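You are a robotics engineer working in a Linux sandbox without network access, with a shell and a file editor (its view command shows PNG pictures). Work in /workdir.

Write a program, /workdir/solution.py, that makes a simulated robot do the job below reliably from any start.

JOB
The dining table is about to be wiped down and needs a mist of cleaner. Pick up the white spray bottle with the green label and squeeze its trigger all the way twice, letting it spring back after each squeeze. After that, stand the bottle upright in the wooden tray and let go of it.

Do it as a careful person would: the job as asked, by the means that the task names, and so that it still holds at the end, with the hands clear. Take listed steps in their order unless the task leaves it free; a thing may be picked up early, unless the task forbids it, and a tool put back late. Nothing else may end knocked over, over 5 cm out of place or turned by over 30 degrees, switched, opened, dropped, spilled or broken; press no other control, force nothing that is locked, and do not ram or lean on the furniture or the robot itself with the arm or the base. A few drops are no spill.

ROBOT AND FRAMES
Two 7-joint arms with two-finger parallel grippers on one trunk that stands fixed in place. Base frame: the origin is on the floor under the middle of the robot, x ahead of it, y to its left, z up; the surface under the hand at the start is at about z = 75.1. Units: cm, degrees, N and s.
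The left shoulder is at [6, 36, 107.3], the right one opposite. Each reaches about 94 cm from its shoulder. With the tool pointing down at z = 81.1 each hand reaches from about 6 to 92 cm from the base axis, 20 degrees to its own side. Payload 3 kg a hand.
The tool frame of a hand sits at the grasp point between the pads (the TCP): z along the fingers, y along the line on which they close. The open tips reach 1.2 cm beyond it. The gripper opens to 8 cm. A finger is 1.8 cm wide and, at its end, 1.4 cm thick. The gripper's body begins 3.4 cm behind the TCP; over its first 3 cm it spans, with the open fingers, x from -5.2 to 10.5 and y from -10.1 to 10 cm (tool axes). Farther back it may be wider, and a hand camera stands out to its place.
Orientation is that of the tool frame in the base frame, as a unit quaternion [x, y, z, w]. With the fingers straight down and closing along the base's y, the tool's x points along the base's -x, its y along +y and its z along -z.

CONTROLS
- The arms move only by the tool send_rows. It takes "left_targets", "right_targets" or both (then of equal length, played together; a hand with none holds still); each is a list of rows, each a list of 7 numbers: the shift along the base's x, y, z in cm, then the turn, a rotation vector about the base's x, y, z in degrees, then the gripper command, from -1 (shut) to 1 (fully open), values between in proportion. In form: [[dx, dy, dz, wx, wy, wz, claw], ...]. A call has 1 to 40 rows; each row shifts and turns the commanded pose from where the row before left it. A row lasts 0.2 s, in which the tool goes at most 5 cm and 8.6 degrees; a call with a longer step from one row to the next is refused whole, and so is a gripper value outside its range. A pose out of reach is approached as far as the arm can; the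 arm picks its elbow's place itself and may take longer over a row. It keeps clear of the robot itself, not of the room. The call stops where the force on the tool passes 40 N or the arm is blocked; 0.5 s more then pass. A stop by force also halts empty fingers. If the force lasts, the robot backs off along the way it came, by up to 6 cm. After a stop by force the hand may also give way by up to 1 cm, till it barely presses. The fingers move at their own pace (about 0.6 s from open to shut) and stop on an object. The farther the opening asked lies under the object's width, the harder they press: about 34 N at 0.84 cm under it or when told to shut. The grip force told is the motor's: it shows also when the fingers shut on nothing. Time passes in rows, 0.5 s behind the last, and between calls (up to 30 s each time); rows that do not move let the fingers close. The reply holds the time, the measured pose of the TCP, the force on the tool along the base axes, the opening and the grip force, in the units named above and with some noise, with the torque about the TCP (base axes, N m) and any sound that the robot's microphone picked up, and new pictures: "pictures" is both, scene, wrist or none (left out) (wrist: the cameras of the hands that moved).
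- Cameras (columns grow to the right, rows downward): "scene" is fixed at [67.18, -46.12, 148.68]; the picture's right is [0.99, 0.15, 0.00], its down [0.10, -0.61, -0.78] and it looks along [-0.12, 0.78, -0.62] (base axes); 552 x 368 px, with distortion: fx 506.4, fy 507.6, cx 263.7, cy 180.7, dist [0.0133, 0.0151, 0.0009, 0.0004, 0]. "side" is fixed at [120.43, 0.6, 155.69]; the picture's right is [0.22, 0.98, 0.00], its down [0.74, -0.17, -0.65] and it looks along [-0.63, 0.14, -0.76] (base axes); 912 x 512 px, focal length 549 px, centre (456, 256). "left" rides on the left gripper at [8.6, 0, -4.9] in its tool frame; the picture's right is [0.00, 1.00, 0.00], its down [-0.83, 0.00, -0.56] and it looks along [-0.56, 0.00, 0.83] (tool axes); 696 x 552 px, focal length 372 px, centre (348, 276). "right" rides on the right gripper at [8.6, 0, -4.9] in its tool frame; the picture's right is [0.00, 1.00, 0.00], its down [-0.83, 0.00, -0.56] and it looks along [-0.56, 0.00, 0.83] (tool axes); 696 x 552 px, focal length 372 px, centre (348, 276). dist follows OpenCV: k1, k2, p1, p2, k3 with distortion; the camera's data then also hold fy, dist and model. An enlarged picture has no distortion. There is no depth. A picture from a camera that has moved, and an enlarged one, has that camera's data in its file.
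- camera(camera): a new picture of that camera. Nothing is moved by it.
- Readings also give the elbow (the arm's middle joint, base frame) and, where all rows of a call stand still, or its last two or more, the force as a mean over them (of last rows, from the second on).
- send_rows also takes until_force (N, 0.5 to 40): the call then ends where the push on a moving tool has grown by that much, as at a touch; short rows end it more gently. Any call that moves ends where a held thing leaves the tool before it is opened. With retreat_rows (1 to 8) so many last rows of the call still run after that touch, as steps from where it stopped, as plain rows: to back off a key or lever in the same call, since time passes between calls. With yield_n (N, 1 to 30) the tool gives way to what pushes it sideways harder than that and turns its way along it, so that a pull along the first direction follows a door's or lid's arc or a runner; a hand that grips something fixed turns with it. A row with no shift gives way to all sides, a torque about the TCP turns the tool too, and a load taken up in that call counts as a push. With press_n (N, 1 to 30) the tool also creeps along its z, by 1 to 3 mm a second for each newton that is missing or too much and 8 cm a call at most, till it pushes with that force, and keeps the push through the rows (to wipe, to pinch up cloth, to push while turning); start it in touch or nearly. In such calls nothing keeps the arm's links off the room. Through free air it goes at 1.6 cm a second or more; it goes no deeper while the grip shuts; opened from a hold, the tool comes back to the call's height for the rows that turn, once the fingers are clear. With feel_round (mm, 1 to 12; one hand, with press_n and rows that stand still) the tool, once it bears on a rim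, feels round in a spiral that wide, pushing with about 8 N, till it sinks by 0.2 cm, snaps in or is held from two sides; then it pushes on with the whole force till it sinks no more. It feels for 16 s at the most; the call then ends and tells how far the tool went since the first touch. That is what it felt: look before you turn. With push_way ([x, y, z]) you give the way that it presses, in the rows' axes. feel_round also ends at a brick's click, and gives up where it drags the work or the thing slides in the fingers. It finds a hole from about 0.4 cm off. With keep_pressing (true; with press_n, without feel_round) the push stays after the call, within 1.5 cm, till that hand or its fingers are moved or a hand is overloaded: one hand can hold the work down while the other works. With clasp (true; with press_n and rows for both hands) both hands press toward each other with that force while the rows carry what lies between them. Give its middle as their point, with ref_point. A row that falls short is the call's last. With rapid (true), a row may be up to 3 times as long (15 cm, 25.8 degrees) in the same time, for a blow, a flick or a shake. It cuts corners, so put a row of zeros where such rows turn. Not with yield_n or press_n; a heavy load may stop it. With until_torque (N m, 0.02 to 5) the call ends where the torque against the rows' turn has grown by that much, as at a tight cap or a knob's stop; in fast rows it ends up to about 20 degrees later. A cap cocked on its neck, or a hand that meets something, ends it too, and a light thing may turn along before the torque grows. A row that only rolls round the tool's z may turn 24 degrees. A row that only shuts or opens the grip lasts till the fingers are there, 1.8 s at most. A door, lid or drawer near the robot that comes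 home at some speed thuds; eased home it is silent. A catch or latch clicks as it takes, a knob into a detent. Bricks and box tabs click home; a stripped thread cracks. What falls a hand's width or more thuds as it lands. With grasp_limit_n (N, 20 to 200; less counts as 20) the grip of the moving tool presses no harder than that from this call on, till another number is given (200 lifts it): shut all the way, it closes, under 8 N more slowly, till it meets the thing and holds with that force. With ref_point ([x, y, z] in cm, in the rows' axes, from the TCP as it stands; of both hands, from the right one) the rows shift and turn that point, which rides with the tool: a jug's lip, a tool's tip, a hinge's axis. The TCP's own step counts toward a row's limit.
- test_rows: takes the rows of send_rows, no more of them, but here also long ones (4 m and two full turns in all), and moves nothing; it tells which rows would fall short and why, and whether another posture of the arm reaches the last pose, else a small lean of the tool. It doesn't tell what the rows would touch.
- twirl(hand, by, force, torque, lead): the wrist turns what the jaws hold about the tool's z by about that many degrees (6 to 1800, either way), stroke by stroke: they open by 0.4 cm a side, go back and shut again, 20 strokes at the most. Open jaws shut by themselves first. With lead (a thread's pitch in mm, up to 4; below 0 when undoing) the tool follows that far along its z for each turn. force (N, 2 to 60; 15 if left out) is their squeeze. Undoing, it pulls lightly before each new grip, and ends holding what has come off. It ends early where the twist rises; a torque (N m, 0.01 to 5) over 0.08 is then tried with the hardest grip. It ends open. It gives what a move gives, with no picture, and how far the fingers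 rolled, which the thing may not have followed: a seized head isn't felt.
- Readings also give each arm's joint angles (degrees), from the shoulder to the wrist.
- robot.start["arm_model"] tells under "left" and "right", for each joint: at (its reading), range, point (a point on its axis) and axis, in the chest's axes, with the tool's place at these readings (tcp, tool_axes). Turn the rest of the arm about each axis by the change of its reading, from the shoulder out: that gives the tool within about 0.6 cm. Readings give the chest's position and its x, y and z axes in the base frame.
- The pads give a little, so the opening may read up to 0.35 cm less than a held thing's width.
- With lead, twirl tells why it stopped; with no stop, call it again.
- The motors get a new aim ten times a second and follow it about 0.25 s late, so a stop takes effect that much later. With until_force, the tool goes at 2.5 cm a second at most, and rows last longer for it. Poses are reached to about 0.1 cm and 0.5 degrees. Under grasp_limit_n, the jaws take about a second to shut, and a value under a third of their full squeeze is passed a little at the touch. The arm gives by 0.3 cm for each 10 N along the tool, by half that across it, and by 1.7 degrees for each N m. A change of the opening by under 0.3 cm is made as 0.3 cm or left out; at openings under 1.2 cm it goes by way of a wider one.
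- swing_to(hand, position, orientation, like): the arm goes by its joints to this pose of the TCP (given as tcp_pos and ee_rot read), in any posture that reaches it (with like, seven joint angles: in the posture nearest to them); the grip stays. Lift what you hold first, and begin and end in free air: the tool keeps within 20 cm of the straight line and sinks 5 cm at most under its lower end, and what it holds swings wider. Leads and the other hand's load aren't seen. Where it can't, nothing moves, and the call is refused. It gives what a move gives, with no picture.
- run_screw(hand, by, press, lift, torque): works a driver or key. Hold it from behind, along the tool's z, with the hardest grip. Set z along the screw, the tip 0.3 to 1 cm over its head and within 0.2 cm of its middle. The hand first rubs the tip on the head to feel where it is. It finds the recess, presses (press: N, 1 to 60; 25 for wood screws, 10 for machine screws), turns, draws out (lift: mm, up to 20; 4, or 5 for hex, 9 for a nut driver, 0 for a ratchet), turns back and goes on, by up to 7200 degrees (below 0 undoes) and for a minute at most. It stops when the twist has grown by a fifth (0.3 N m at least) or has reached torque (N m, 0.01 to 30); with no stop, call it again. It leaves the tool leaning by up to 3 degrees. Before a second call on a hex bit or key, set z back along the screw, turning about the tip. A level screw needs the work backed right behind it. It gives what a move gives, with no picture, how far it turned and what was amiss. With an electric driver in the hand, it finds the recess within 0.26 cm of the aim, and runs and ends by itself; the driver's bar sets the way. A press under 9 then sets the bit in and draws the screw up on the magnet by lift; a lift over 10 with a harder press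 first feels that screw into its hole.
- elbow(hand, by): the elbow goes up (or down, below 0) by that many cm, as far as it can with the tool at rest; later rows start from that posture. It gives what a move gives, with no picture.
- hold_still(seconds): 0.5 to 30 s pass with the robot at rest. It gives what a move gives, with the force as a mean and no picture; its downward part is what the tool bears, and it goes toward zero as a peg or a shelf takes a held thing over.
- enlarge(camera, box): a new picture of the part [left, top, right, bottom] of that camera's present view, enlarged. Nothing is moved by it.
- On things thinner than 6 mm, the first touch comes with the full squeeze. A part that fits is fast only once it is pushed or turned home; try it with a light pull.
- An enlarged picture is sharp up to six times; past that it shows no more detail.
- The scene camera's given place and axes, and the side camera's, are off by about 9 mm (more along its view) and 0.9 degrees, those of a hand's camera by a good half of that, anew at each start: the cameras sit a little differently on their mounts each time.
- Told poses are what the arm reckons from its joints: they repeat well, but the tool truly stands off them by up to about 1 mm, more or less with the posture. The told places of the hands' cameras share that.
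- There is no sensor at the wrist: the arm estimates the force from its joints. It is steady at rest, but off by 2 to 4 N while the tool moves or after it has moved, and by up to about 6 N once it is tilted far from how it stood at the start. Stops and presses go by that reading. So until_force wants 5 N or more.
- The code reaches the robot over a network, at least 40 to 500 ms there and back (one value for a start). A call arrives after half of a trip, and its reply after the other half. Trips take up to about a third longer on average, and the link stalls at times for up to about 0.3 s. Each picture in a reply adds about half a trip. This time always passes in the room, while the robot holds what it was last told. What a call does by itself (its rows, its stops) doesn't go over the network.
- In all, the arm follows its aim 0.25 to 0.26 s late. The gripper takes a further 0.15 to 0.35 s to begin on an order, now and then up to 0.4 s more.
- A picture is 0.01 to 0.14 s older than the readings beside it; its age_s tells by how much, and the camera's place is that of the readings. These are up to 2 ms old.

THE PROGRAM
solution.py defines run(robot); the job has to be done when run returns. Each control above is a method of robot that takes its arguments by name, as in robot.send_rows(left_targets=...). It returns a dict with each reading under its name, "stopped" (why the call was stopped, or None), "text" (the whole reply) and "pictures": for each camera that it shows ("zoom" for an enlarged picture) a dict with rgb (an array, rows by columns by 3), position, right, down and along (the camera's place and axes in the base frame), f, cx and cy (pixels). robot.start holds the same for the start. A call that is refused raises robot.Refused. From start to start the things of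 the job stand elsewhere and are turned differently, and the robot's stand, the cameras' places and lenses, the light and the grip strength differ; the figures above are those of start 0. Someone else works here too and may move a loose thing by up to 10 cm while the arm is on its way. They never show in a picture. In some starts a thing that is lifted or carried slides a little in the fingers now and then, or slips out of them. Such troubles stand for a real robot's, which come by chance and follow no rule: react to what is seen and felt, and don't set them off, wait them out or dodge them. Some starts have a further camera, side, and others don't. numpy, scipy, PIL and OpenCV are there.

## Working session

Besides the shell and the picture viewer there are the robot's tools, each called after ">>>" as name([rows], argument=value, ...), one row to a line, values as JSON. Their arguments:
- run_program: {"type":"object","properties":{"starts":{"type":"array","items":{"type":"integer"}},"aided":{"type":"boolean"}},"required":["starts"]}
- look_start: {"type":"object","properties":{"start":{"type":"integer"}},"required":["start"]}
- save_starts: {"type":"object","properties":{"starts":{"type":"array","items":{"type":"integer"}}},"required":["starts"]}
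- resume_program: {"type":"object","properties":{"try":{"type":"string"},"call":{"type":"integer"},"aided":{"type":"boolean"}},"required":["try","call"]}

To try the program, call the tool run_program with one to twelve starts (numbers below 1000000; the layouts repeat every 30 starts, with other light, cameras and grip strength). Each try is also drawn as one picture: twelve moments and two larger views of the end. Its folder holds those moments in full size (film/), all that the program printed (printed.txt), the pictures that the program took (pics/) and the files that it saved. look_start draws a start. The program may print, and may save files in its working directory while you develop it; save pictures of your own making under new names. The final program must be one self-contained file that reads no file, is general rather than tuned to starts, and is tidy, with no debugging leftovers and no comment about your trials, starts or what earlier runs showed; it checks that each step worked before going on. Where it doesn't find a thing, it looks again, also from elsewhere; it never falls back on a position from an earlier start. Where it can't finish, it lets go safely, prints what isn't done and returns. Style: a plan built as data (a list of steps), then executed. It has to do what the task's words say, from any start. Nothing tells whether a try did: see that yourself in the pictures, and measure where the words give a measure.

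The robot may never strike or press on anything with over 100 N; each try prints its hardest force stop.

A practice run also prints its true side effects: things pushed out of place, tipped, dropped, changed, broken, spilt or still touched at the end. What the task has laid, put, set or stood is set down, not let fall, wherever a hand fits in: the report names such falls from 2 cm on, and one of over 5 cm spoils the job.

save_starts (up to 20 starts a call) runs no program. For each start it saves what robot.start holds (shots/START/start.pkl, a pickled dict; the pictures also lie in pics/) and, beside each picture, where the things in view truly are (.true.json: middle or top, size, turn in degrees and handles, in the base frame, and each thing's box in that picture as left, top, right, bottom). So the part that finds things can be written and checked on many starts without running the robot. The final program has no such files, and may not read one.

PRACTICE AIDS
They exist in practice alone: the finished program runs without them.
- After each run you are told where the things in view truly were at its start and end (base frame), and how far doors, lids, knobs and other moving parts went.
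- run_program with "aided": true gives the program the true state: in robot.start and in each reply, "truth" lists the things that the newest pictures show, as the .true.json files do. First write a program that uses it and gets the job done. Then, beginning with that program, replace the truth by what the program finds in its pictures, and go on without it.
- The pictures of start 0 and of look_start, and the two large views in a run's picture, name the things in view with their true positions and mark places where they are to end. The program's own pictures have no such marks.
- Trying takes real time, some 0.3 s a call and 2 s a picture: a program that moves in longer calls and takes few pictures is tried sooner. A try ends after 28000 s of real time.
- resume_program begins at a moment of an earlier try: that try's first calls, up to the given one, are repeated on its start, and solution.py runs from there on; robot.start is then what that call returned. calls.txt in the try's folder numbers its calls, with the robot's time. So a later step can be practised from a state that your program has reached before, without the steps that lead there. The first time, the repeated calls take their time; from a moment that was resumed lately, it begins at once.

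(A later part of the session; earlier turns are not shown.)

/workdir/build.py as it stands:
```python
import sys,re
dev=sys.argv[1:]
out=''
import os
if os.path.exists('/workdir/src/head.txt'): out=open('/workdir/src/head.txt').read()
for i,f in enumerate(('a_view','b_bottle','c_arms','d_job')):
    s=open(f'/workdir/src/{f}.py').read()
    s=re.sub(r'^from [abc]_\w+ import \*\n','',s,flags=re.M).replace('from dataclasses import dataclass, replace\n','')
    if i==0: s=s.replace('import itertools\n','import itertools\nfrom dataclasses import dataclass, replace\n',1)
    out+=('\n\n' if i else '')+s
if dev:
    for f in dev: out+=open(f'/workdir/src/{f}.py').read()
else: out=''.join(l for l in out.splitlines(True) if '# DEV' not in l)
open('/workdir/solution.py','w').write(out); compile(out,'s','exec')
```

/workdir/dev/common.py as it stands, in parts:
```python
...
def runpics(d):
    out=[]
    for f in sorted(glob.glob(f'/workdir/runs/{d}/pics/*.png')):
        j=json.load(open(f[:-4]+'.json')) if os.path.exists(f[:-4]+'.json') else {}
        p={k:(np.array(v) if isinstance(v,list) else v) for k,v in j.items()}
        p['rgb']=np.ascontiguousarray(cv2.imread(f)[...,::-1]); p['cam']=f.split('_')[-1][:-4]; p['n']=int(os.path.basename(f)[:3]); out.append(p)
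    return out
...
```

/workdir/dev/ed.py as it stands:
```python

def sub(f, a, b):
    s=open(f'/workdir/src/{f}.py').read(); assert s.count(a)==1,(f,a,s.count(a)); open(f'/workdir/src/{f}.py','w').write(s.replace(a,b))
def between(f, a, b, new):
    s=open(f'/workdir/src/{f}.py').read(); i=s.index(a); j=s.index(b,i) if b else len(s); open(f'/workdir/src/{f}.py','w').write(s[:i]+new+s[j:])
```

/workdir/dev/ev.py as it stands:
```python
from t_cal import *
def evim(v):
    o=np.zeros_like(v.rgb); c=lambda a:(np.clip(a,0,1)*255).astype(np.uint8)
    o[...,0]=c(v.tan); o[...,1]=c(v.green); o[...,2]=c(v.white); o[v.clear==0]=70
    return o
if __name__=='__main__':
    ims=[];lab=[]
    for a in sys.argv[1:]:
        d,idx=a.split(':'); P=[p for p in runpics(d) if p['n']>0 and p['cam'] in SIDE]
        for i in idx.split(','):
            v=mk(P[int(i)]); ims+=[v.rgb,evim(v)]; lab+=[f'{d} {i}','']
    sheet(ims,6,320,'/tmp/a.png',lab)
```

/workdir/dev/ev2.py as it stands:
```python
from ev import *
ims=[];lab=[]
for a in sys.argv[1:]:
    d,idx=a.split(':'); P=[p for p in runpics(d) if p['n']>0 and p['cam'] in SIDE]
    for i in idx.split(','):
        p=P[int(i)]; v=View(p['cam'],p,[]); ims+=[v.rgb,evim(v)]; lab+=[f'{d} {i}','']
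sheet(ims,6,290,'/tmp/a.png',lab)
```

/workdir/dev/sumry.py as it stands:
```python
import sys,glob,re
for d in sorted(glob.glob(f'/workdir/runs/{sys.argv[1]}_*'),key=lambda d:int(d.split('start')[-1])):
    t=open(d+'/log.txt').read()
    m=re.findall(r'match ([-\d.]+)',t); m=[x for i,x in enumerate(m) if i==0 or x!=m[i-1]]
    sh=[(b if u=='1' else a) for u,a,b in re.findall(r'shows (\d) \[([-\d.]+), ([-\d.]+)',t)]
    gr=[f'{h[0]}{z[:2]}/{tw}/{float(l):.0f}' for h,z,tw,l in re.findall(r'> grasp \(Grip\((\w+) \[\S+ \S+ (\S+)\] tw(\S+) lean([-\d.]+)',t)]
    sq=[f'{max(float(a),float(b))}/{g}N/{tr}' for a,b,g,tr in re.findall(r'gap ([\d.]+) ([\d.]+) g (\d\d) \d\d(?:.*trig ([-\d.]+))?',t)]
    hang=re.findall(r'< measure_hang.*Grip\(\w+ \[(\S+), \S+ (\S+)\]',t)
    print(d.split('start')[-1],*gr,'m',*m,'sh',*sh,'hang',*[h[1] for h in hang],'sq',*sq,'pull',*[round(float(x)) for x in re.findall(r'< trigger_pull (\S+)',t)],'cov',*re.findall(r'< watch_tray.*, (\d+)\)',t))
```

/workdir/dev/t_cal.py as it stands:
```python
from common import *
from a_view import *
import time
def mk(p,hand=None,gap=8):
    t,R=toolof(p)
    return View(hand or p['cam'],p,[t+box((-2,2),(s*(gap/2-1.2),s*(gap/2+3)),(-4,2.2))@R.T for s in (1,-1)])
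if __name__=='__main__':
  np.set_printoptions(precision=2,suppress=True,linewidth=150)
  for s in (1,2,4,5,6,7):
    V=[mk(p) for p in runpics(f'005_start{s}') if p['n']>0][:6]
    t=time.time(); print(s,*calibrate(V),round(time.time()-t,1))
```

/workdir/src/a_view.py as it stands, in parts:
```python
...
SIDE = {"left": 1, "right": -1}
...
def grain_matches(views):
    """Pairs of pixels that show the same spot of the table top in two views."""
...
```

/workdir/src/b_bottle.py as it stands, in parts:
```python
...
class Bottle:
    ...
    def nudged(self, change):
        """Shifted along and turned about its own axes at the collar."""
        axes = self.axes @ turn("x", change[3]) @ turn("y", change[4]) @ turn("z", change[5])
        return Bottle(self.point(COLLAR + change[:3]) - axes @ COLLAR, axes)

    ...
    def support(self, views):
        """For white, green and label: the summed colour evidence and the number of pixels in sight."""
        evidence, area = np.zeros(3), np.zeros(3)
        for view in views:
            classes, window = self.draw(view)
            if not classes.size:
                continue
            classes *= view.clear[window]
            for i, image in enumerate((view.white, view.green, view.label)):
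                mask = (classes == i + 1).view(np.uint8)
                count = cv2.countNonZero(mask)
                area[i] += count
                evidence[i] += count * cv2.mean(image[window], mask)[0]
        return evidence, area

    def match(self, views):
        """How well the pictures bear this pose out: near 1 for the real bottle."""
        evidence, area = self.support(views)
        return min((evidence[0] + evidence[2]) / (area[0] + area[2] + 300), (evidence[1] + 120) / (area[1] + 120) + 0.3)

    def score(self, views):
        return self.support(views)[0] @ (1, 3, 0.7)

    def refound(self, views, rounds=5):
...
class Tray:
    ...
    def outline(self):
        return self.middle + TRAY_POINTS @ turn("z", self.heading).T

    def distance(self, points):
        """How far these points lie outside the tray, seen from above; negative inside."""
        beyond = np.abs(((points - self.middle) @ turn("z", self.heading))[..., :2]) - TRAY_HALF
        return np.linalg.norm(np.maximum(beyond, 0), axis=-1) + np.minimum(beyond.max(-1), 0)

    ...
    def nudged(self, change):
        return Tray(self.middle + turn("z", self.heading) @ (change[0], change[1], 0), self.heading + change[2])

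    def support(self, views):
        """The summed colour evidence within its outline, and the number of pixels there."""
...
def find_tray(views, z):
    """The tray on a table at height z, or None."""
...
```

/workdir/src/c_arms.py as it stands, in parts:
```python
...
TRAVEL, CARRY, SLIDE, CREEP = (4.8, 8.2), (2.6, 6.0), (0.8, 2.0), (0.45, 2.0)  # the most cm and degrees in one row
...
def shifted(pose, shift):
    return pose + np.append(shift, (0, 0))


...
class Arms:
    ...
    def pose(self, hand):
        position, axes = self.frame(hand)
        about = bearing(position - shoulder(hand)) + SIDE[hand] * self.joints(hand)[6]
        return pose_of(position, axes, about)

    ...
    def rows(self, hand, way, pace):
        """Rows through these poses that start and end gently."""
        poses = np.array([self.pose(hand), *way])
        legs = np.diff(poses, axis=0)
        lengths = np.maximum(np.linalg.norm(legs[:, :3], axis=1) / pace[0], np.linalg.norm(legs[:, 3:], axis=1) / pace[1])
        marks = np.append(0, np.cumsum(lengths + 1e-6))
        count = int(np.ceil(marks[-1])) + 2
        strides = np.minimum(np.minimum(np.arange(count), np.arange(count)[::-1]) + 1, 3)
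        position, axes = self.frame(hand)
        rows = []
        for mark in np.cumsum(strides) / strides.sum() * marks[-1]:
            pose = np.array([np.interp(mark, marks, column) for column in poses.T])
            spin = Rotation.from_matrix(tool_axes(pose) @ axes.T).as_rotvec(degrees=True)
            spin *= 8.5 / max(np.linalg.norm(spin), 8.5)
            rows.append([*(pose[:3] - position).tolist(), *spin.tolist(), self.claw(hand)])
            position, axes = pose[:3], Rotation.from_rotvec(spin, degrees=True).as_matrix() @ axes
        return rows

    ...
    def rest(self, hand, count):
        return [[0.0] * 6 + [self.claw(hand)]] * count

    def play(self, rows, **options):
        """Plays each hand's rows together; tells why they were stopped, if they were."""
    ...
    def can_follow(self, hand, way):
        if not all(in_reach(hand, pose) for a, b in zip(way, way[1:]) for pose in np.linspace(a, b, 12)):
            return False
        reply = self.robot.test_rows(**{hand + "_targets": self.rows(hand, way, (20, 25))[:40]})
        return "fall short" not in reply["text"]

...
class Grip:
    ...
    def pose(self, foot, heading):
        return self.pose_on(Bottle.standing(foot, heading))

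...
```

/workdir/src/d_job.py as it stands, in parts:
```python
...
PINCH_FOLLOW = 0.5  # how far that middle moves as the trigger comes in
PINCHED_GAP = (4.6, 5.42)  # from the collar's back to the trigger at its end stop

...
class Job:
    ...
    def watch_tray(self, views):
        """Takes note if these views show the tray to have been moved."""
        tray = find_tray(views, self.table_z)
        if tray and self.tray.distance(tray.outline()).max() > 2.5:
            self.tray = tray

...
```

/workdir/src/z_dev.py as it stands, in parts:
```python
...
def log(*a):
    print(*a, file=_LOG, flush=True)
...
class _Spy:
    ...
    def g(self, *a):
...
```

View /tmp/a.png

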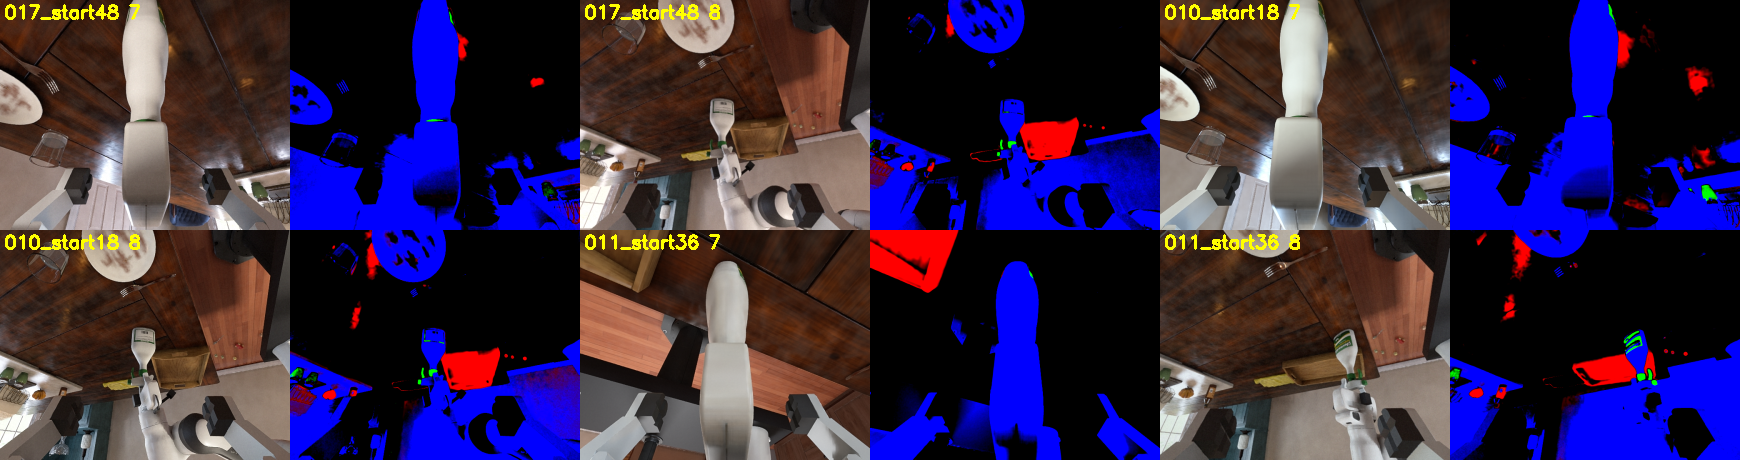

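```bash
cd /workdir/dev; cat > t_tray.py <<'E'
from ev import *
from b_bottle import *
import glob,re,pickle
from multiprocessing import Pool
def sup(t,views): return np.array([t.support([v]) for v in views])
def one(d):
    cv2.setNumThreads(1)
    name=d.split('/')[-1]; P=[p for p in runpics(name) if p['n']>0 and p['cam'] in SIDE]; i=0; T=None; out=[]; step=''
    for l in open(d+'/log.txt'):
        if 'PIC' in l:
            i+=1; m=re.search(r'T\[(\S+), (\S+)\] (\S+)',l)
            if m: T=Tray(np.array([float(m[1]),float(m[2]),75.1]),float(m[3]))
        if l.startswith('> ') and 'watch' not in l: step=l.split()[1]
        if '< watch_tray' in l:
            views=[mk(p) for p in P[i-2:i]]; t=find_tray(views,75.1)
            if not t: continue
            e=round(float(T.distance(t.outline()).max()),1)
            out.append((name,step,e,sup(t,views),sup(T,views),[sup(T.nudged((5*np.cos(a),5*np.sin(a),0)),views) for a in np.arange(8)*np.pi/4]))
    return out
if __name__=='__main__':
    R=sum(Pool(2).map(one,glob.glob('/workdir/runs/01[017]_*')),[])
    gain=lambda new,old:(new[:,0]-old[:,0])/(np.maximum(new[:,1],old[:,1])+3000)
    for r in R:
        if r[2]>2.5: print(r[:3],gain(r[3],r[4]).round(2))
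    for th in (0.05,0.08,0.1,0.15):
        ok=lambda g: g.min()>-0.02 and g.sum()>th
        print(th,'false',sum(ok(gain(r[3],r[4])) for r in R if r[2]>2.5),{k:round(np.mean([ok(gain(r[3],o)) for r in R if r[1] in s and r[2]<2.5 for o in r[5]]),2) for k,s in dict(grasp=('grasp','pick_up'),before=('leave_trigger','measure_hang'),over=('carry',)).items()})
E
python3 t_tray.py
```

```text
('017_start48', 'grasp', 5.9) [0.   0.12]
('010_start18', 'pick_up', 4.4) [0.   0.09]
('011_start37', 'grasp', 3.0) [0.04 0.02]
('010_start22', 'pick_up', 15.5) [ 0.03 -0.13]
('011_start26', 'grasp', 4.6) [ 0.02 -0.03]
('010_start21', 'pick_up', 15.5) [ 0.1  -0.06]
('017_start51', 'grasp', 3.6) [ 0.16 -0.01]
('011_start36', 'grasp', 18.2) [-0.75 -0.01]
('011_start29', 'carry', 4.9) [-0.   -0.06]
('017_start46', 'carry', 5.7) [-0.04  0.03]
('017_start46', 'make_safe', 6.4) [-0.05  0.03]
0.05 false 4 {'grasp': np.float64(0.99), 'before': np.float64(0.98), 'over': np.float64(0.97)}
0.08 false 3 {'grasp': np.float64(0.98), 'before': np.float64(0.98), 'over': np.float64(0.96)}
0.1 false 2 {'grasp': np.float64(0.96), 'before': np.float64(0.96), 'over': np.float64(0.94)}
0.15 false 0 {'grasp': np.float64(0.87), 'before': np.float64(0.91), 'over': np.float64(0.84)}
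```

```bash
cd /workdir; python3 - <<'E'
import sys; sys.path.insert(0,'dev')
from ed import *
sub('d_job','''        if tray and self.tray.distance(tray.outline()).max() > 2.5:''','''        if tray and self.tray.distance(tray.outline()).max() > 2.5 and tray.fits_better(self.tray, views):''')
sub('b_bottle','''        return evidence, area


def find_tray''','''        return evidence, area

    def fits_better(self, other, views):
        """Whether the views clearly favour this place over the other, and none speaks against it."""
        mine, its = (np.array([tray.support([view]) for view in views]).T for tray in (self, other))
        gains = (mine[0] - its[0]) / (np.maximum(mine[1], its[1]) + 3000)
        return gains.sum() > 0.1 and gains.min() > -0.02


def find_tray''')
sub('d_job','(4.6, 5.42)','(4.6, 5.45)')
import glob,re,numpy as np
n=0
for f in sorted(glob.glob('runs/0*/log.txt')):
    t=open(f).read(); 
    m=re.search(r' g (\d\d \d+|\d+ \d\d)',t); pre=t[:m.start()] if m else t
    B=np.array([eval(x) for x in re.findall(r' B(\[.*?\])',pre)]); T=np.array([eval(x) for x in re.findall(r' T(\[.*?\])',t)])
    if len(B)==0 or len(T)==0: continue
    n+=1
    if np.ptp(B,axis=0).max()>0.6 or np.ptp(T,axis=0).max()>0.6: print(f,np.ptp(B,axis=0).round(1),np.ptp(T,axis=0).round(1))
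print(n)
E
python3 build.py z_dev; python3 dev/lint.py
```

```text
runs/010_start22/log.txt [0. 0. 0.] [0.1 1.1]
runs/012_start31/log.txt [29.2 11.4  0. ] [0. 0.]
runs/017_start47/log.txt [0. 0. 0.] [0.1 1.2]
73
unused json
unused time
```

```bash
cd /workdir; python3 build.py; python3 dev/lint.py x; awk 'length>120{print FILENAME": "$0}' src/[a-d]_*.py; sed -n 1,25p solution.py; grep -n -i -e 'start [0-9]' -e trial -e 'dev' -e debug -e 'open(' solution.py
```

```text
long 518 122
long 785 121
long 910 121
long 1015 121
long 1051 125
src/c_arms.py:         lengths = np.maximum(np.linalg.norm(legs[:, :3], axis=1) / pace[0], np.linalg.norm(legs[:, 3:], axis=1) / pace[1])
src/d_job.py:             places.append((cost + 0.05 * abs(heading) + 0.5 * max(10 - self.tray.distance(jet).min(), 0), spot, heading))
src/d_job.py:         return next(((grip, swing) for _, grip, swing, way in routes if self.arms.can_follow(grip.hand, way)), (None, 0))
src/d_job.py:         """Lowers the hand till the surface, about this far under the bottle, takes its weight; tells whether it does."""
src/d_job.py:         self.arms.play({hand: self.arms.rest(hand, 4) + self.arms.rows(hand, [shifted(self.arms.pose(hand), shift)], SLIDE)},
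"""Mists the table with the spray bottle, then stands the bottle in the wooden tray.

The hand cameras find bottle and tray by fitting their shapes to the colours in the pictures. One hand lifts the
bottle by its head; the other pinches the trigger toward the collar and lets it spring back, twice. The job is
planned as a list of steps, each of which checks its own outcome. After a setback the hands let go safely, look
again, and what is left is planned anew.
"""
import contextlib
import itertools
from dataclasses import dataclass, replace

import cv2
import numpy as np
from scipy.optimize import least_squares
from scipy.spatial.transform import Rotation

UP = np.array([0.0, 0.0, 1.0])
SIDE = {"left": 1, "right": -1}
OTHER = {"left": "right", "right": "left"}
TABLE_Z = 75.1


def wrap(angle):
    return (angle + 180.0) % 360.0 - 180.0

80:                trial = score(x + sign * move)
81:                if trial > best:
82:                    best, x = trial, x + sign * move
```

```bash
cd /workdir; python3 - <<'E'
import sys; sys.path.insert(0,'dev')
from ed import *
sub('c_arms','''        legs = np.diff(poses, axis=0)
        lengths = np.maximum(np.linalg.norm(legs[:, :3], axis=1) / pace[0], np.linalg.norm(legs[:, 3:], axis=1) / pace[1])
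''','''        legs = np.diff(poses, axis=0) / np.repeat(pace, (3, 2))
        lengths = np.maximum(np.linalg.norm(legs[:, :3], axis=1), np.linalg.norm(legs[:, 3:], axis=1))
''')
sub('d_job','''            places.append((cost + 0.05 * abs(heading) + 0.5 * max(10 - self.tray.distance(jet).min(), 0), spot, heading))
''','''            wetting = max(10 - self.tray.distance(jet).min(), 0)
            places.append((cost + 0.05 * abs(heading) + 0.5 * wetting, spot, heading))
''')
sub('d_job','''        return next(((grip, swing) for _, grip, swing, way in routes if self.arms.can_follow(grip.hand, way)), (None, 0))
''','''        feasible = ((grip, swing) for _, grip, swing, way in routes if self.arms.can_follow(grip.hand, way))
        return next(feasible, (None, 0))
''')
sub('d_job','''Lowers the hand till the surface, about this far under the bottle, takes its weight; tells whether it does.''','''Lowers the bottle by about this height, and tells whether the surface then takes its weight.''')
sub('d_job','''        self.arms.play({hand: self.arms.rest(hand, 4) + self.arms.rows(hand, [shifted(self.arms.pose(hand), shift)], SLIDE)},
                       press_n=15, push_way=[0, 0, -1])
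''','''        stroke = self.arms.rows(hand, [shifted(self.arms.pose(hand), shift)], SLIDE)
        self.arms.play({hand: self.arms.rest(hand, 4) + stroke}, press_n=15, push_way=[0, 0, -1])
''')
s=open('src/a_view.py').read().replace('trial','value'); open('src/a_view.py','w').write(s)
E
python3 build.py; python3 dev/lint.py x; cd dev; cat > t_agree.py <<'E'
from t_cal import *
import glob,a_view
from multiprocessing import Pool
def one(d):
    cv2.setNumThreads(1)
    V=[mk(p) for p in runpics(d.split('/')[-1]) if p['n']>0 and p['cam'] in SIDE][:6]
    return sum(len(m[1]) for m in grain_matches(V))
if __name__=='__main__': print(sorted(Pool(2).map(one,glob.glob('/workdir/runs/01[017]_*'))))
E
python3 t_agree.py; cd ..; for b in 010 011 017; do python3 dev/sumry.py $b | sed 's/.* m \(.*\) sh \(.*\) hang.*/\1 | \2/' | tr '\n' ';'; echo; done
```

```text
[2484, 2566, 2572, 2590, 2603, 2616, 2617, 2648, 2675, 2682, 2686, 2727, 2734, 2757, 2804, 2817, 2820, 2833, 2834, 2929, 2930, 2955, 2965, 3051, 3071, 3111, 3134, 3145, 3179, 3267, 3332, 3380]
0.84 0.58 0.62 0.78 -0.13 | 0.95 0.79 0.8;0.77 -0.21 0.62 -0.18 0.94 | 0.97 0.73 0.76;0.87 0.56 0.48 0.78 -0.2 | 0.99 0.83 0.78;0.9 0.92 | 0.98 0.86 0.86;0.86 | 0.99 0.82 0.84;0.9 0.87 0.86 0.83 | 0.97 0.88 0.98 0.95 0.93 0.93 0.9;0.87 -0.41 0.92 -0.58 0.9 0.91 0.78 0.51 | 0.93 0.79 0.95 0.5 0.94 0.84 0.82 0.51 0.82;0.73 -0.15 0.77 0.08 | 0.98 0.9 0.81;
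0.84 0.83 0.87 | 1.0 0.78 1.0 0.8 0.78;0.8 0.83 0.91 | 0.99 0.69 0.99 0.97 0.78;0.86 0.88 | 0.97 0.9 0.81;0.84 0.88 | 0.91 0.59 0.74;0.86 0.76 | 0.99 0.95 0.75;0.93 0.89 0.5 0.65 0.83 | 0.98 0.71 0.98 0.87 0.78;0.8 0.08 0.89 0.2 0.87 0.01 0.89 0.16 0.9 0.14 0.9 0.17 0.86 0.11 0.9 0.02 0.9 | 1.0 0.99 0.8;0.87 0.9 0.54 0.69 0.71 | 0.95 0.74 0.94 0.73 0.96 0.81 0.86;0.82 0.81 0.78 0.79 0.76 | 0.99 0.9 0.76 0.99 0.79 0.99 0.94 0.98 0.93 0.75;0.9 0.83 | 0.99 0.84 0.75;0.9 0.88 | 0.97 0.91 0.77;0.77 0.8 | 0.99 0.73 0.82;
0.93 0.89 0.81 0.82 | 0.99 0.84 0.99 0.78 0.71 0.7 0.99 0.8;0.88 0.61 0.88 0.29 0.91 -0.23 0.93 -0.25 0.91 0.94 0.87 | 0.99 0.99 0.96 0.93 0.95 0.94 0.99 0.97 0.76 0.76;0.9 0.91 | 0.98 0.83 0.84 0.84;0.83 0.92 | 0.99 0.95 0.78 0.8;0.86 0.92 | 0.97 0.81 0.74 0.73;0.92 | 0.97 0.59 0.74 0.73;0.82 0.83 0.87 | 0.93 0.91 0.96 0.9 0.75 0.74;0.91 0.83 | 0.99 0.93 0.78 0.78;0.81 0.83 0.85 0.84 0.78 0.77 0.78 | 0.99 0.96 0.99 0.78 0.99 0.75 0.87 0.98 0.91 0.98 0.79 0.99 0.74 0.84 0.83;0.8 0.81 | 0.97 0.87 0.72 0.74;0.82 0.83 0.9 | 0.99 0.9 0.97 0.71 0.77 0.77;0.82 0.89 | 0.98 0.92 0.78 0.77;
```

>>> run_program(starts=[120,121,122,123,124,125,126,127,128,129,130,131])

```text
start 120: the program ran to its end; ended at 72 s after 46 calls; force stops 0; side effects: none; picture: runs/018_start120/film.png
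truly, at the start (base frame, cm): spray bottle middle [56.7, 1.9, 88.6], turned 80.0 degrees; spray bottle trigger middle [56.0, -1.7, 97.6], turned to -0.0 degrees (shut 0.0, open 20.0); wooden tray middle [78.5, 28.9, 78.2], turned 90.0 degrees
truly, at the end (base frame, cm): spray bottle middle [79.1, 27.1, 89.5], turned -180.0 degrees; spray bottle trigger middle [82.8, 27.1, 98.5], turned to -0.0 degrees (shut 0.0, open 20.0); wooden tray middle [78.5, 28.9, 78.2], turned 90.0 degrees
truly, parts that move: spray bottle trigger turns from 0 (shut) to 20 (open) degrees: -0 at the start, -0 to 20 on the way, -0 at the end
Done: the trigger was squeezed twice and the bottle stands in the tray.

start 121: the program ran to its end; ended at 74 s after 46 calls; force stops 0; side effects: none; picture: runs/018_start121/film.png
truly, at the start (base frame, cm): spray bottle middle [47.6, -21.2, 88.6], turned -175.0 degrees; spray bottle trigger middle [51.3, -20.9, 97.6], turned to -0.0 degrees (shut 0.0, open 20.0); wooden tray middle [65.6, 15.7, 78.2], turned 2.0 degrees; dirty fork middle [52.0, -48.0, 76.2], turned -8.0 degrees
truly, at the end (base frame, cm): spray bottle middle [61.9, 13.5, 89.5], turned -180.0 degrees; spray bottle trigger middle [65.6, 13.6, 98.5], turned to -0.0 degrees (shut 0.0, open 20.0); wooden tray middle [65.6, 15.7, 78.2], turned 2.0 degrees
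truly, parts that move: spray bottle trigger turns from 0 (shut) to 20 (open) degrees: -0 at the start, -0 to 20 on the way, -0 at the end
Done: the trigger was squeezed twice and the bottle stands in the tray.

start 122: the program ran to its end; ended at 93 s after 46 calls; force stops 0; side effects: none; picture: runs/018_start122/film.png
truly, at the start (base frame, cm): spray bottle middle [59.8, -1.3, 88.6], turned 34.0 degrees; spray bottle trigger middle [56.8, -3.4, 97.6], turned to -0.0 degrees (shut 0.0, open 20.0); wooden tray middle [74.2, 33.5, 78.2], turned 83.0 degrees; dirty fork middle [52.0, -34.7, 76.2], turned -8.0 degrees
truly, at the end (base frame, cm): spray bottle middle [74.4, 31.4, 89.5], turned 180.0 degrees; spray bottle trigger middle [78.1, 31.4, 98.5], turned to -0.0 degrees (shut 0.0, open 20.0); wooden tray middle [74.2, 33.5, 78.2], turned 83.0 degrees
truly, parts that move: spray bottle trigger turns from 0 (shut) to 20 (open) degrees: -0 at the start, -0 to 20 on the way, -0 at the end
Done: the trigger was squeezed twice and the bottle stands in the tray.

start 123: the program ran to its end; ended at 153 s after 88 calls; force stops 0; side effects: none; picture: runs/018_start123/film.png
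truly, at the start (base frame, cm): spray bottle middle [54.6, -23.4, 88.6], turned 143.0 degrees; spray bottle trigger middle [57.5, -25.6, 97.6], turned to -0.0 degrees (shut 0.0, open 20.0); wooden tray middle [63.7, 8.2, 78.2], turned 26.0 degrees; dirty fork middle [52.0, -51.7, 76.2], turned -8.0 degrees
truly, at the end (base frame, cm): spray bottle middle [65.2, 6.4, 89.5], turned -180.0 degrees; spray bottle trigger middle [68.8, 6.4, 98.5], turned to -0.0 degrees (shut 0.0, open 20.0); wooden tray middle [63.7, 8.2, 78.2], turned 26.0 degrees
truly, parts that move: spray bottle trigger turns from 0 (shut) to 20 (open) degrees: -0 at the start, -0 to 20 on the way, -0 at the end
Setback: the trigger isn't where it should hang
Setback: the bottle isn't in the fingers
Done: the trigger was squeezed twice and the bottle stands in the tray.

start 124: the program ran to its end; ended at 79 s after 49 calls; force stops 0; side effects: none; picture: runs/018_start124/film.png
truly, at the start (base frame, cm): spray bottle middle [49.6, -15.4, 88.6], turned -15.0 degrees; spray bottle trigger middle [46.0, -14.5, 97.6], turned to -0.0 degrees (shut 0.0, open 20.0); wooden tray middle [78.4, 30.0, 78.2], turned -96.0 degrees
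truly, at the end (base frame, cm): spray bottle middle [78.3, 27.8, 89.5], turned -180.0 degrees; spray bottle trigger middle [81.9, 27.8, 98.5], turned to -0.0 degrees (shut 0.0, open 20.0); wooden tray middle [78.4, 30.0, 78.2], turned -96.0 degrees
truly, parts that move: spray bottle trigger turns from 0 (shut) to 20 (open) degrees: -0 at the start, -0 to 20 on the way, -0 at the end
Done: the trigger was squeezed twice and the bottle stands in the tray.

start 125: the program ran to its end; ended at 155 s after 95 calls; force stops 1, the hardest at 40 N; side effects: none; picture: runs/018_start125/film.png
truly, at the start (base frame, cm): spray bottle middle [74.0, -17.5, 88.6], turned 82.0 degrees; spray bottle trigger middle [73.4, -21.1, 97.6], turned to -0.0 degrees (shut 0.0, open 20.0); wooden tray middle [74.2, 26.7, 78.2], turned 154.0 degrees
truly, at the end (base frame, cm): spray bottle middle [75.5, 23.8, 89.5], turned 165.0 degrees; spray bottle trigger middle [79.0, 22.9, 98.5], turned to -0.0 degrees (shut 0.0, open 20.0); wooden tray middle [74.2, 26.7, 78.2], turned 154.0 degrees
truly, parts that move: spray bottle trigger turns from 0 (shut) to 20 (open) degrees: -0 at the start, -0 to 20 on the way, -0 at the end
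Setback: stopped in row 4 (right hand): the force on the tool passed its limit at 40 N (the readings are from after the stop); the commanded pose is now the measured one
Done: the trigger was squeezed twice and the bottle stands in the tray.

start 126: the program ran to its end; ended at 81 s after 47 calls; force stops 0; side effects: none; picture: runs/018_start126/film.png
truly, at the start (base frame, cm): spray bottle middle [54.6, -2.0, 88.6], turned 26.0 degrees; spray bottle trigger middle [51.3, -3.6, 97.6], turned to -0.0 degrees (shut 0.0, open 20.0); wooden tray middle [74.5, 23.8, 78.2], turned -8.0 degrees
truly, at the end (base frame, cm): spray bottle middle [74.6, 21.9, 89.5], turned -180.0 degrees; spray bottle trigger middle [78.3, 21.9, 98.5], turned to -0.0 degrees (shut 0.0, open 20.0); wooden tray middle [74.5, 23.8, 78.2], turned -8.0 degrees
truly, parts that move: spray bottle trigger turns from 0 (shut) to 20 (open) degrees: -0 at the start, -0 to 20 on the way, -0 at the end
Done: the trigger was squeezed twice and the bottle stands in the tray.

start 127: the program ran to its end; ended at 94 s after 47 calls; force stops 0; side effects: none; picture: runs/018_start127/film.png
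truly, at the start (base frame, cm): spray bottle middle [72.8, -0.6, 88.6], turned 128.0 degrees; spray bottle trigger middle [75.0, -3.5, 97.6], turned to -0.0 degrees (shut 0.0, open 20.0); wooden tray middle [65.8, 29.5, 78.2], turned -16.0 degrees
truly, at the end (base frame, cm): spray bottle middle [65.3, 27.6, 89.5], turned -180.0 degrees; spray bottle trigger middle [69.0, 27.6, 98.5], turned to -0.0 degrees (shut 0.0, open 20.0); wooden tray middle [65.8, 29.5, 78.2], turned -16.0 degrees
truly, parts that move: spray bottle trigger turns from 0 (shut) to 20 (open) degrees: -0 at the start, -0 to 20 on the way, -0 at the end
Done: the trigger was squeezed twice and the bottle stands in the tray.

start 128: the program ran to its end; ended at 118 s after 63 calls; force stops 0; side effects: none; picture: runs/018_start128/film.png
truly, at the start (base frame, cm): spray bottle middle [61.3, -13.2, 88.6], turned 175.0 degrees; spray bottle trigger middle [65.0, -13.5, 97.6], turned to -0.0 degrees (shut 0.0, open 20.0); wooden tray middle [60.6, 36.2, 78.2], turned 101.0 degrees; dirty fork middle [52.0, -39.8, 76.2], turned -8.0 degrees
truly, at the end (base frame, cm): spray bottle middle [61.2, 34.4, 89.5], turned -180.0 degrees; spray bottle trigger middle [64.9, 34.4, 98.5], turned to -0.0 degrees (shut 0.0, open 20.0); wooden tray middle [60.6, 36.2, 78.2], turned 101.0 degrees
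truly, parts that move: spray bottle trigger turns from 0 (shut) to 20 (open) degrees: -0 at the start, -0 to 20 on the way, -0 at the end
Setback: stopped in row 9 (left hand): the held thing left the tool; the commanded pose is now the measured one
Done: the trigger was squeezed twice and the bottle stands in the tray.

start 129: the program ran to its end; ended at 81 s after 46 calls; force stops 0; side effects: none; picture: runs/018_start129/film.png
truly, at the start (base frame, cm): spray bottle middle [59.8, -5.0, 88.6], turned 98.0 degrees; spray bottle trigger middle [60.4, -8.6, 97.6], turned to -0.0 degrees (shut 0.0, open 20.0); wooden tray middle [74.8, 30.5, 78.2], turned 104.0 degrees
truly, at the end (base frame, cm): spray bottle middle [75.2, 28.4, 89.5], turned -180.0 degrees; spray bottle trigger middle [78.8, 28.4, 98.5], turned to -0.0 degrees (shut 0.0, open 20.0); wooden tray middle [74.8, 30.5, 78.2], turned 104.0 degrees
truly, parts that move: spray bottle trigger turns from 0 (shut) to 20 (open) degrees: -0 at the start, -0 to 20 on the way, -0 at the end
Done: the trigger was squeezed twice and the bottle stands in the tray.

start 130: the program ran to its end; ended at 84 s after 46 calls; force stops 0; side effects: none; picture: runs/018_start130/film.png
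truly, at the start (base frame, cm): spray bottle middle [53.3, -9.4, 88.6], turned -35.0 degrees; spray bottle trigger middle [50.3, -7.3, 97.6], turned to -0.0 degrees (shut 0.0, open 20.0); wooden tray middle [63.3, 15.7, 78.2], turned -178.0 degrees; dirty fork middle [52.0, -47.5, 76.2], turned -8.0 degrees
truly, at the end (base frame, cm): spray bottle middle [62.1, 13.6, 89.5], turned -180.0 degrees; spray bottle trigger middle [65.7, 13.6, 98.5], turned to -0.0 degrees (shut 0.0, open 20.0); wooden tray middle [63.3, 15.7, 78.2], turned -178.0 degrees
truly, parts that move: spray bottle trigger turns from 0 (shut) to 20 (open) degrees: -0 at the start, -0 to 20 on the way, -0 at the end
Done: the trigger was squeezed twice and the bottle stands in the tray.

start 131: the program ran to its end; ended at 212 s after 121 calls; force stops 0; side effects: none; picture: runs/018_start131/film.png
truly, at the start (base frame, cm): spray bottle middle [82.0, -11.0, 88.6], turned -99.0 degrees; spray bottle trigger middle [82.6, -7.3, 97.6], turned to -0.0 degrees (shut 0.0, open 20.0); wooden tray middle [62.9, 25.9, 78.2], turned -56.0 degrees
truly, at the end (base frame, cm): spray bottle middle [64.8, 24.4, 89.5], turned 180.0 degrees; spray bottle trigger middle [68.5, 24.4, 98.5], turned to -0.0 degrees (shut 0.0, open 20.0); wooden tray middle [62.9, 25.9, 78.2], turned -56.0 degrees
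truly, parts that move: spray bottle trigger turns from 0 (shut) to 20 (open) degrees: -0 at the start, -0 to 20 on the way, -0 at the end
Setback: the bottle isn't in the fingers
Setback: the bottle isn't in the fingers
Setback: the bottle isn't in the fingers
Done: the trigger was squeezed twice and the bottle stands in the tray.
```

```bash
cd /workdir; sed -n 14,34p runs/018_start125/calls.txt | cut -c1-170; echo; sed -n 18,34p runs/018_start123/calls.txt | cut -c1-170; ls runs/018_start123 runs/018_start123/pics | grep -v json | tr '\n' ' '
```

```text
14 23.3 s send_rows
15 26.9 s send_rows
16 27.0 s camera
17 27.4 s camera
18 29.3 s send_rows
19 30.7 s send_rows
20 31.6 s send_rows
21 31.9 s camera
22 32.2 s camera
23 34.1 s send_rows
24 35.7 s send_rows
25 37.4 s send_rows
26 38.8 s send_rows
27 40.5 s send_rows
28 42.0 s send_rows
29 43.7 s send_rows
30 45.1 s send_rows
31 46.8 s send_rows
32 48.3 s send_rows
33 50.0 s send_rows
34 51.9 s send_rows

18 31.0 s send_rows
19 32.5 s send_rows
20 35.0 s send_rows
21 39.4 s send_rows
22 39.6 s camera
23 40.9 s send_rows
24 45.0 s send_rows
25 45.2 s camera
26 45.6 s camera
27 47.6 s send_rows
28 49.9 s send_rows
29 51.6 s send_rows
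30 54.6 s send_rows
31 56.3 s send_rows
32 59.1 s send_rows
33 59.3 s camera
34 59.7 s camera
runs/018_start123: calls.txt film film.png pics printed.txt solution.py  runs/018_start123/pics: 000_left.png 000_right.png 000_scene.png 000_side.png 002_left.png 003_right.png 006_left.png 007_right.png 009_left.png 010_right.png 015_right.png 019_right.png 020_left.png 027_left.png 031_left.png 032_right.png 041_left.png 042_right.png 047_right.png 051_right.png 052_left.png 062_left.png 063_right.png 069_right.png 073_right.png 074_left.png 080_left.png 086_left.png 089_left.png 092_left.png 094_left.png 096_right.png 098_left.png 099_right.png 108_left.png 109_right.png 
```

View /workdir/runs/018_start125/film.png

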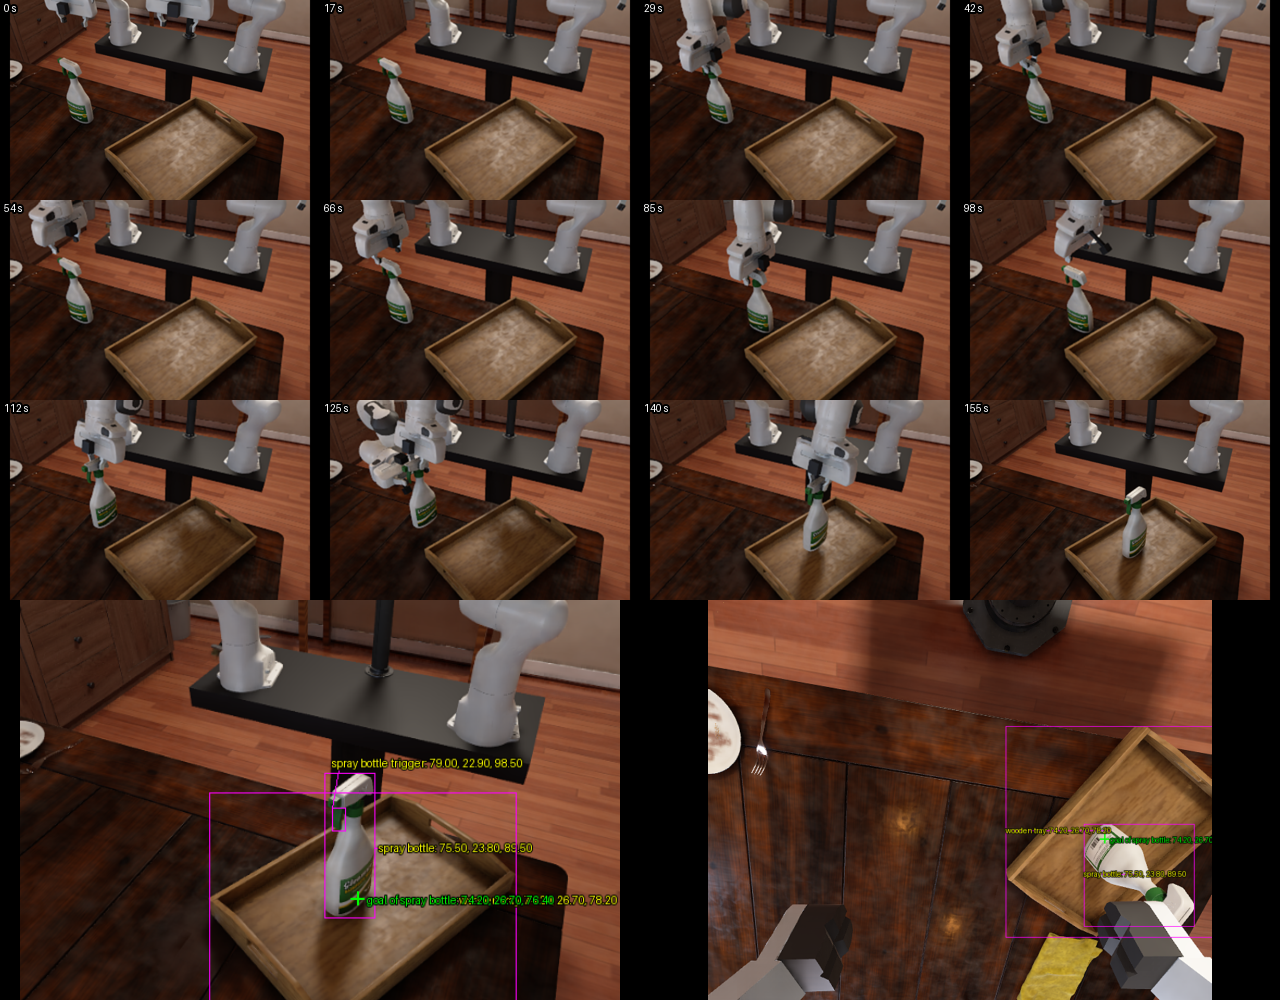

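```bash
cd /workdir; cp solution.py /tmp/final_v1.py; cp -r src /tmp/src_bak2; python3 build.py z_dev; cd dev; python3 ev2.py 018_start123:9
```

```text
(no output)
```

>>> run_program(starts=[125,123], aided=true)

```text
start 125: the program ran to its end; ended at 139 s after 85 calls; force stops 0; side effects: none; picture: runs/019_start125/film.png
truly, at the start (base frame, cm): spray bottle middle [74.0, -17.5, 88.6], turned 82.0 degrees; spray bottle trigger middle [73.4, -21.1, 97.6], turned to -0.0 degrees (shut 0.0, open 20.0); wooden tray middle [74.2, 26.7, 78.2], turned 154.0 degrees
truly, at the end (base frame, cm): spray bottle middle [75.7, 23.8, 89.5], turned 165.0 degrees; spray bottle trigger middle [79.2, 22.8, 98.5], turned to -0.0 degrees (shut 0.0, open 20.0); wooden tray middle [74.2, 26.7, 78.2], turned 154.0 degrees
truly, parts that move: spray bottle trigger turns from 0 (shut) to 20 (open) degrees: -0 at the start, -0 to 20 on the way, -0 at the end
Setback: stopped in row 5 (right hand): the held thing left the tool; the commanded pose is now the measured one
Done: the trigger was squeezed twice and the bottle stands in the tray.

start 123: the program ran to its end; ended at 80 s after 48 calls; force stops 0; side effects: none; picture: runs/019_start123/film.png
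truly, at the start (base frame, cm): spray bottle middle [54.6, -23.4, 88.6], turned 143.0 degrees; spray bottle trigger middle [57.5, -25.6, 97.6], turned to -0.0 degrees (shut 0.0, open 20.0); wooden tray middle [63.7, 8.2, 78.2], turned 26.0 degrees; dirty fork middle [52.0, -51.7, 76.2], turned -8.0 degrees
truly, at the end (base frame, cm): spray bottle middle [65.2, 6.3, 89.5], turned -180.0 degrees; spray bottle trigger middle [68.8, 6.3, 98.5], turned to -0.0 degrees (shut 0.0, open 20.0); wooden tray middle [63.7, 8.2, 78.2], turned 26.0 degrees
truly, parts that move: spray bottle trigger turns from 0 (shut) to 20 (open) degrees: -0 at the start, -0 to 20 on the way, -0 at the end
Done: the trigger was squeezed twice and the bottle stands in the tray.
```

View /tmp/a.png

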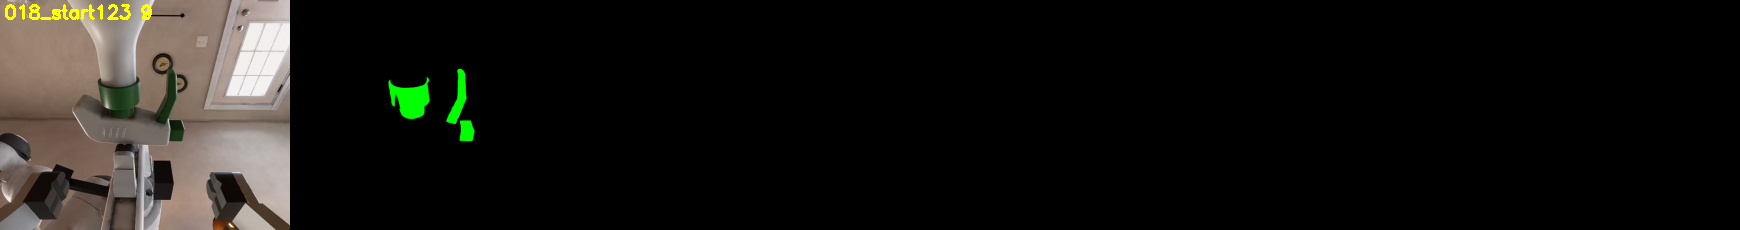

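```bash
cd /workdir; ./lg2 019_start125 170 | sed -n 5,14p; cat > solution.py <<'E'
def run(robot):
    for s in (robot.start, robot.send_rows(right_targets=[[0]*6+[-1]],pictures='both')):
        print({k:s[k] for k in ('clock','right_tcp_pos','right_force','right_finger_gap','right_grip_force')})
        print([(t['centre'],t['tilt']) for t in s['truth'] if t['name']=='spray bottle'])
E
```

```text
   26.0 r[74,-17.2,100] n14 F [0,0,0] [-1,1,-1] gap 8.01 8.01 g 0 0  B[74,-17.5,88.6] h-98 t0
   28.2 r[74,-17.2,100] n1 F [0,0,0] [-1,1,-0] gap 8.01 2.4 g 0 36  B[73.9,-17.4,88.6] h-98 t0
   29.8 r[73.9,-17.3,103.8] n4 F [0,0,1] [-0,-0,-9] gap 8.01 2.4 g 0 36  B[73.9,-17.5,92.3] h-98 t0
> carry ((12.6,[72,0,75.1],-97.7),3.7)
   31.6 r[73.1,-9.6,103.8] n9 F [1,1,1] [-1,-0,1] gap 8.01 0.0 g 0 23  B[73.6,-16.2,88.6] h-98 t0 STOP 5 (right hand): the held thing left the tool; the commanded pose is
< SETBACK carry STOP 5 (right hand): the held thing left the tool; the commanded pose is now the measured one
   34.0 r[73.1,-9.6,103.8] n1 F [1,1,1] [-1,-1,0] gap 8.01 7.99 g 0 0  B[73.6,-16.2,88.6] h-98 t0
   35.7 r[73,-9.6,111.4] n5 F [1,1,1] [1,0,-1] gap 8.01 7.99 g 0 0  B[73.6,-16.2,88.6] h-98 t0
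< look_around None (Bottle(mid [73.57,-16.03,88.61] h-98.0 t0.0),Tray([74,26.8] 154),75.1,51.1,656)
> grasp (Grip(right [0,0,25] tw180 lean0.0))
```

>>> resume_program(try="018_start125", call=20, aided=true)

```text
start 125: the program ran to its end; ended at 33 s after 1 calls; force stops 1, the hardest at 40 N; side effects: spray is still touched; picture: runs/020_start125/film.png
truly, at the start (base frame, cm): spray bottle middle [74.0, -17.5, 88.6], turned 82.0 degrees; spray bottle trigger middle [73.4, -21.1, 97.6], turned to -0.0 degrees (shut 0.0, open 20.0); wooden tray middle [74.2, 26.7, 78.2], turned 154.0 degrees
truly, at the end (base frame, cm): spray bottle middle [73.9, -17.6, 88.6], turned 82.0 degrees; spray bottle trigger middle [73.3, -21.2, 97.6], turned to -0.0 degrees (shut 0.0, open 20.0); wooden tray middle [74.2, 26.7, 78.2], turned 154.0 degrees
truly, parts that move: spray bottle trigger turns from 0 (shut) to 20 (open) degrees: -0 at the start, -0 to -0 on the way, -0 at the end
{'clock': 31.6, 'right_tcp_pos': [73.86, -17.15, 102.05], 'right_force': [1.1, -0.1, 1.2], 'right_finger_gap': 2.42, 'right_grip_force': 0.6}
[([73.9, -17.6, 88.6], 0)]
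{'clock': 32.8, 'right_tcp_pos': [73.87, -17.15, 102.05], 'right_force': [0.9, -0.3, 0.8], 'right_finger_gap': 2.4, 'right_grip_force': 35.7}
[([73.9, -17.6, 88.6], 0)]
```

>>> resume_program(try="018_start125", call=23, aided=true)

```text
start 125: the program ran to its end; ended at 35 s after 1 calls; force stops 0; side effects: spray is still touched; picture: runs/021_start125/film.png
truly, at the start (base frame, cm): spray bottle middle [74.0, -17.5, 88.6], turned 82.0 degrees; spray bottle trigger middle [73.4, -21.1, 97.6], turned to -0.0 degrees (shut 0.0, open 20.0); wooden tray middle [74.2, 26.7, 78.2], turned 154.0 degrees
truly, at the end (base frame, cm): spray bottle middle [73.9, -17.6, 88.6], turned 82.0 degrees; spray bottle trigger middle [73.3, -21.2, 97.6], turned to -0.0 degrees (shut 0.0, open 20.0); wooden tray middle [74.2, 26.7, 78.2], turned 154.0 degrees
truly, parts that move: spray bottle trigger turns from 0 (shut) to 20 (open) degrees: -0 at the start, -0 to -0 on the way, -0 at the end
{'clock': 34.1, 'right_tcp_pos': [73.87, -17.18, 102.04], 'right_force': [1.7, -0.1, -0.1], 'right_finger_gap': 2.4, 'right_grip_force': 35.2}
[([73.9, -17.6, 88.6], 0)]
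{'clock': 35.0, 'right_tcp_pos': [73.87, -17.18, 102.04], 'right_force': [1.8, -0.1, -0.2], 'right_finger_gap': 2.4, 'right_grip_force': 35.8}
[([73.9, -17.6, 88.6], 0)]
```

>>> resume_program(try="018_start125", call=33, aided=true)

```text
start 125: the program ran to its end; ended at 51 s after 1 calls; force stops 0; side effects: spray is still touched; picture: runs/022_start125/film.png
truly, at the start (base frame, cm): spray bottle middle [74.0, -17.5, 88.6], turned 82.0 degrees; spray bottle trigger middle [73.4, -21.1, 97.6], turned to -0.0 degrees (shut 0.0, open 20.0); wooden tray middle [74.2, 26.7, 78.2], turned 154.0 degrees
truly, at the end (base frame, cm): spray bottle middle [73.9, -17.6, 88.6], turned 82.0 degrees; spray bottle trigger middle [73.4, -21.2, 97.6], turned to -0.0 degrees (shut 0.0, open 20.0); wooden tray middle [74.2, 26.7, 78.2], turned 154.0 degrees
truly, parts that move: spray bottle trigger turns from 0 (shut) to 20 (open) degrees: -0 at the start, -0 to -0 on the way, -0 at the end
{'clock': 50.0, 'right_tcp_pos': [73.91, -17.14, 102.03], 'right_force': [0.8, 0.6, 5.1], 'right_finger_gap': 2.4, 'right_grip_force': 35.2}
[([73.9, -17.6, 88.6], 0)]
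{'clock': 50.9, 'right_tcp_pos': [73.91, -17.14, 102.03], 'right_force': [0.8, 0.8, 4.8], 'right_finger_gap': 2.4, 'right_grip_force': 35.8}
[([73.9, -17.6, 88.6], 0)]
```

```bash
cd /workdir; python3 build.py; cmp solution.py /tmp/final_v1.py && echo same
```

```text
same
```

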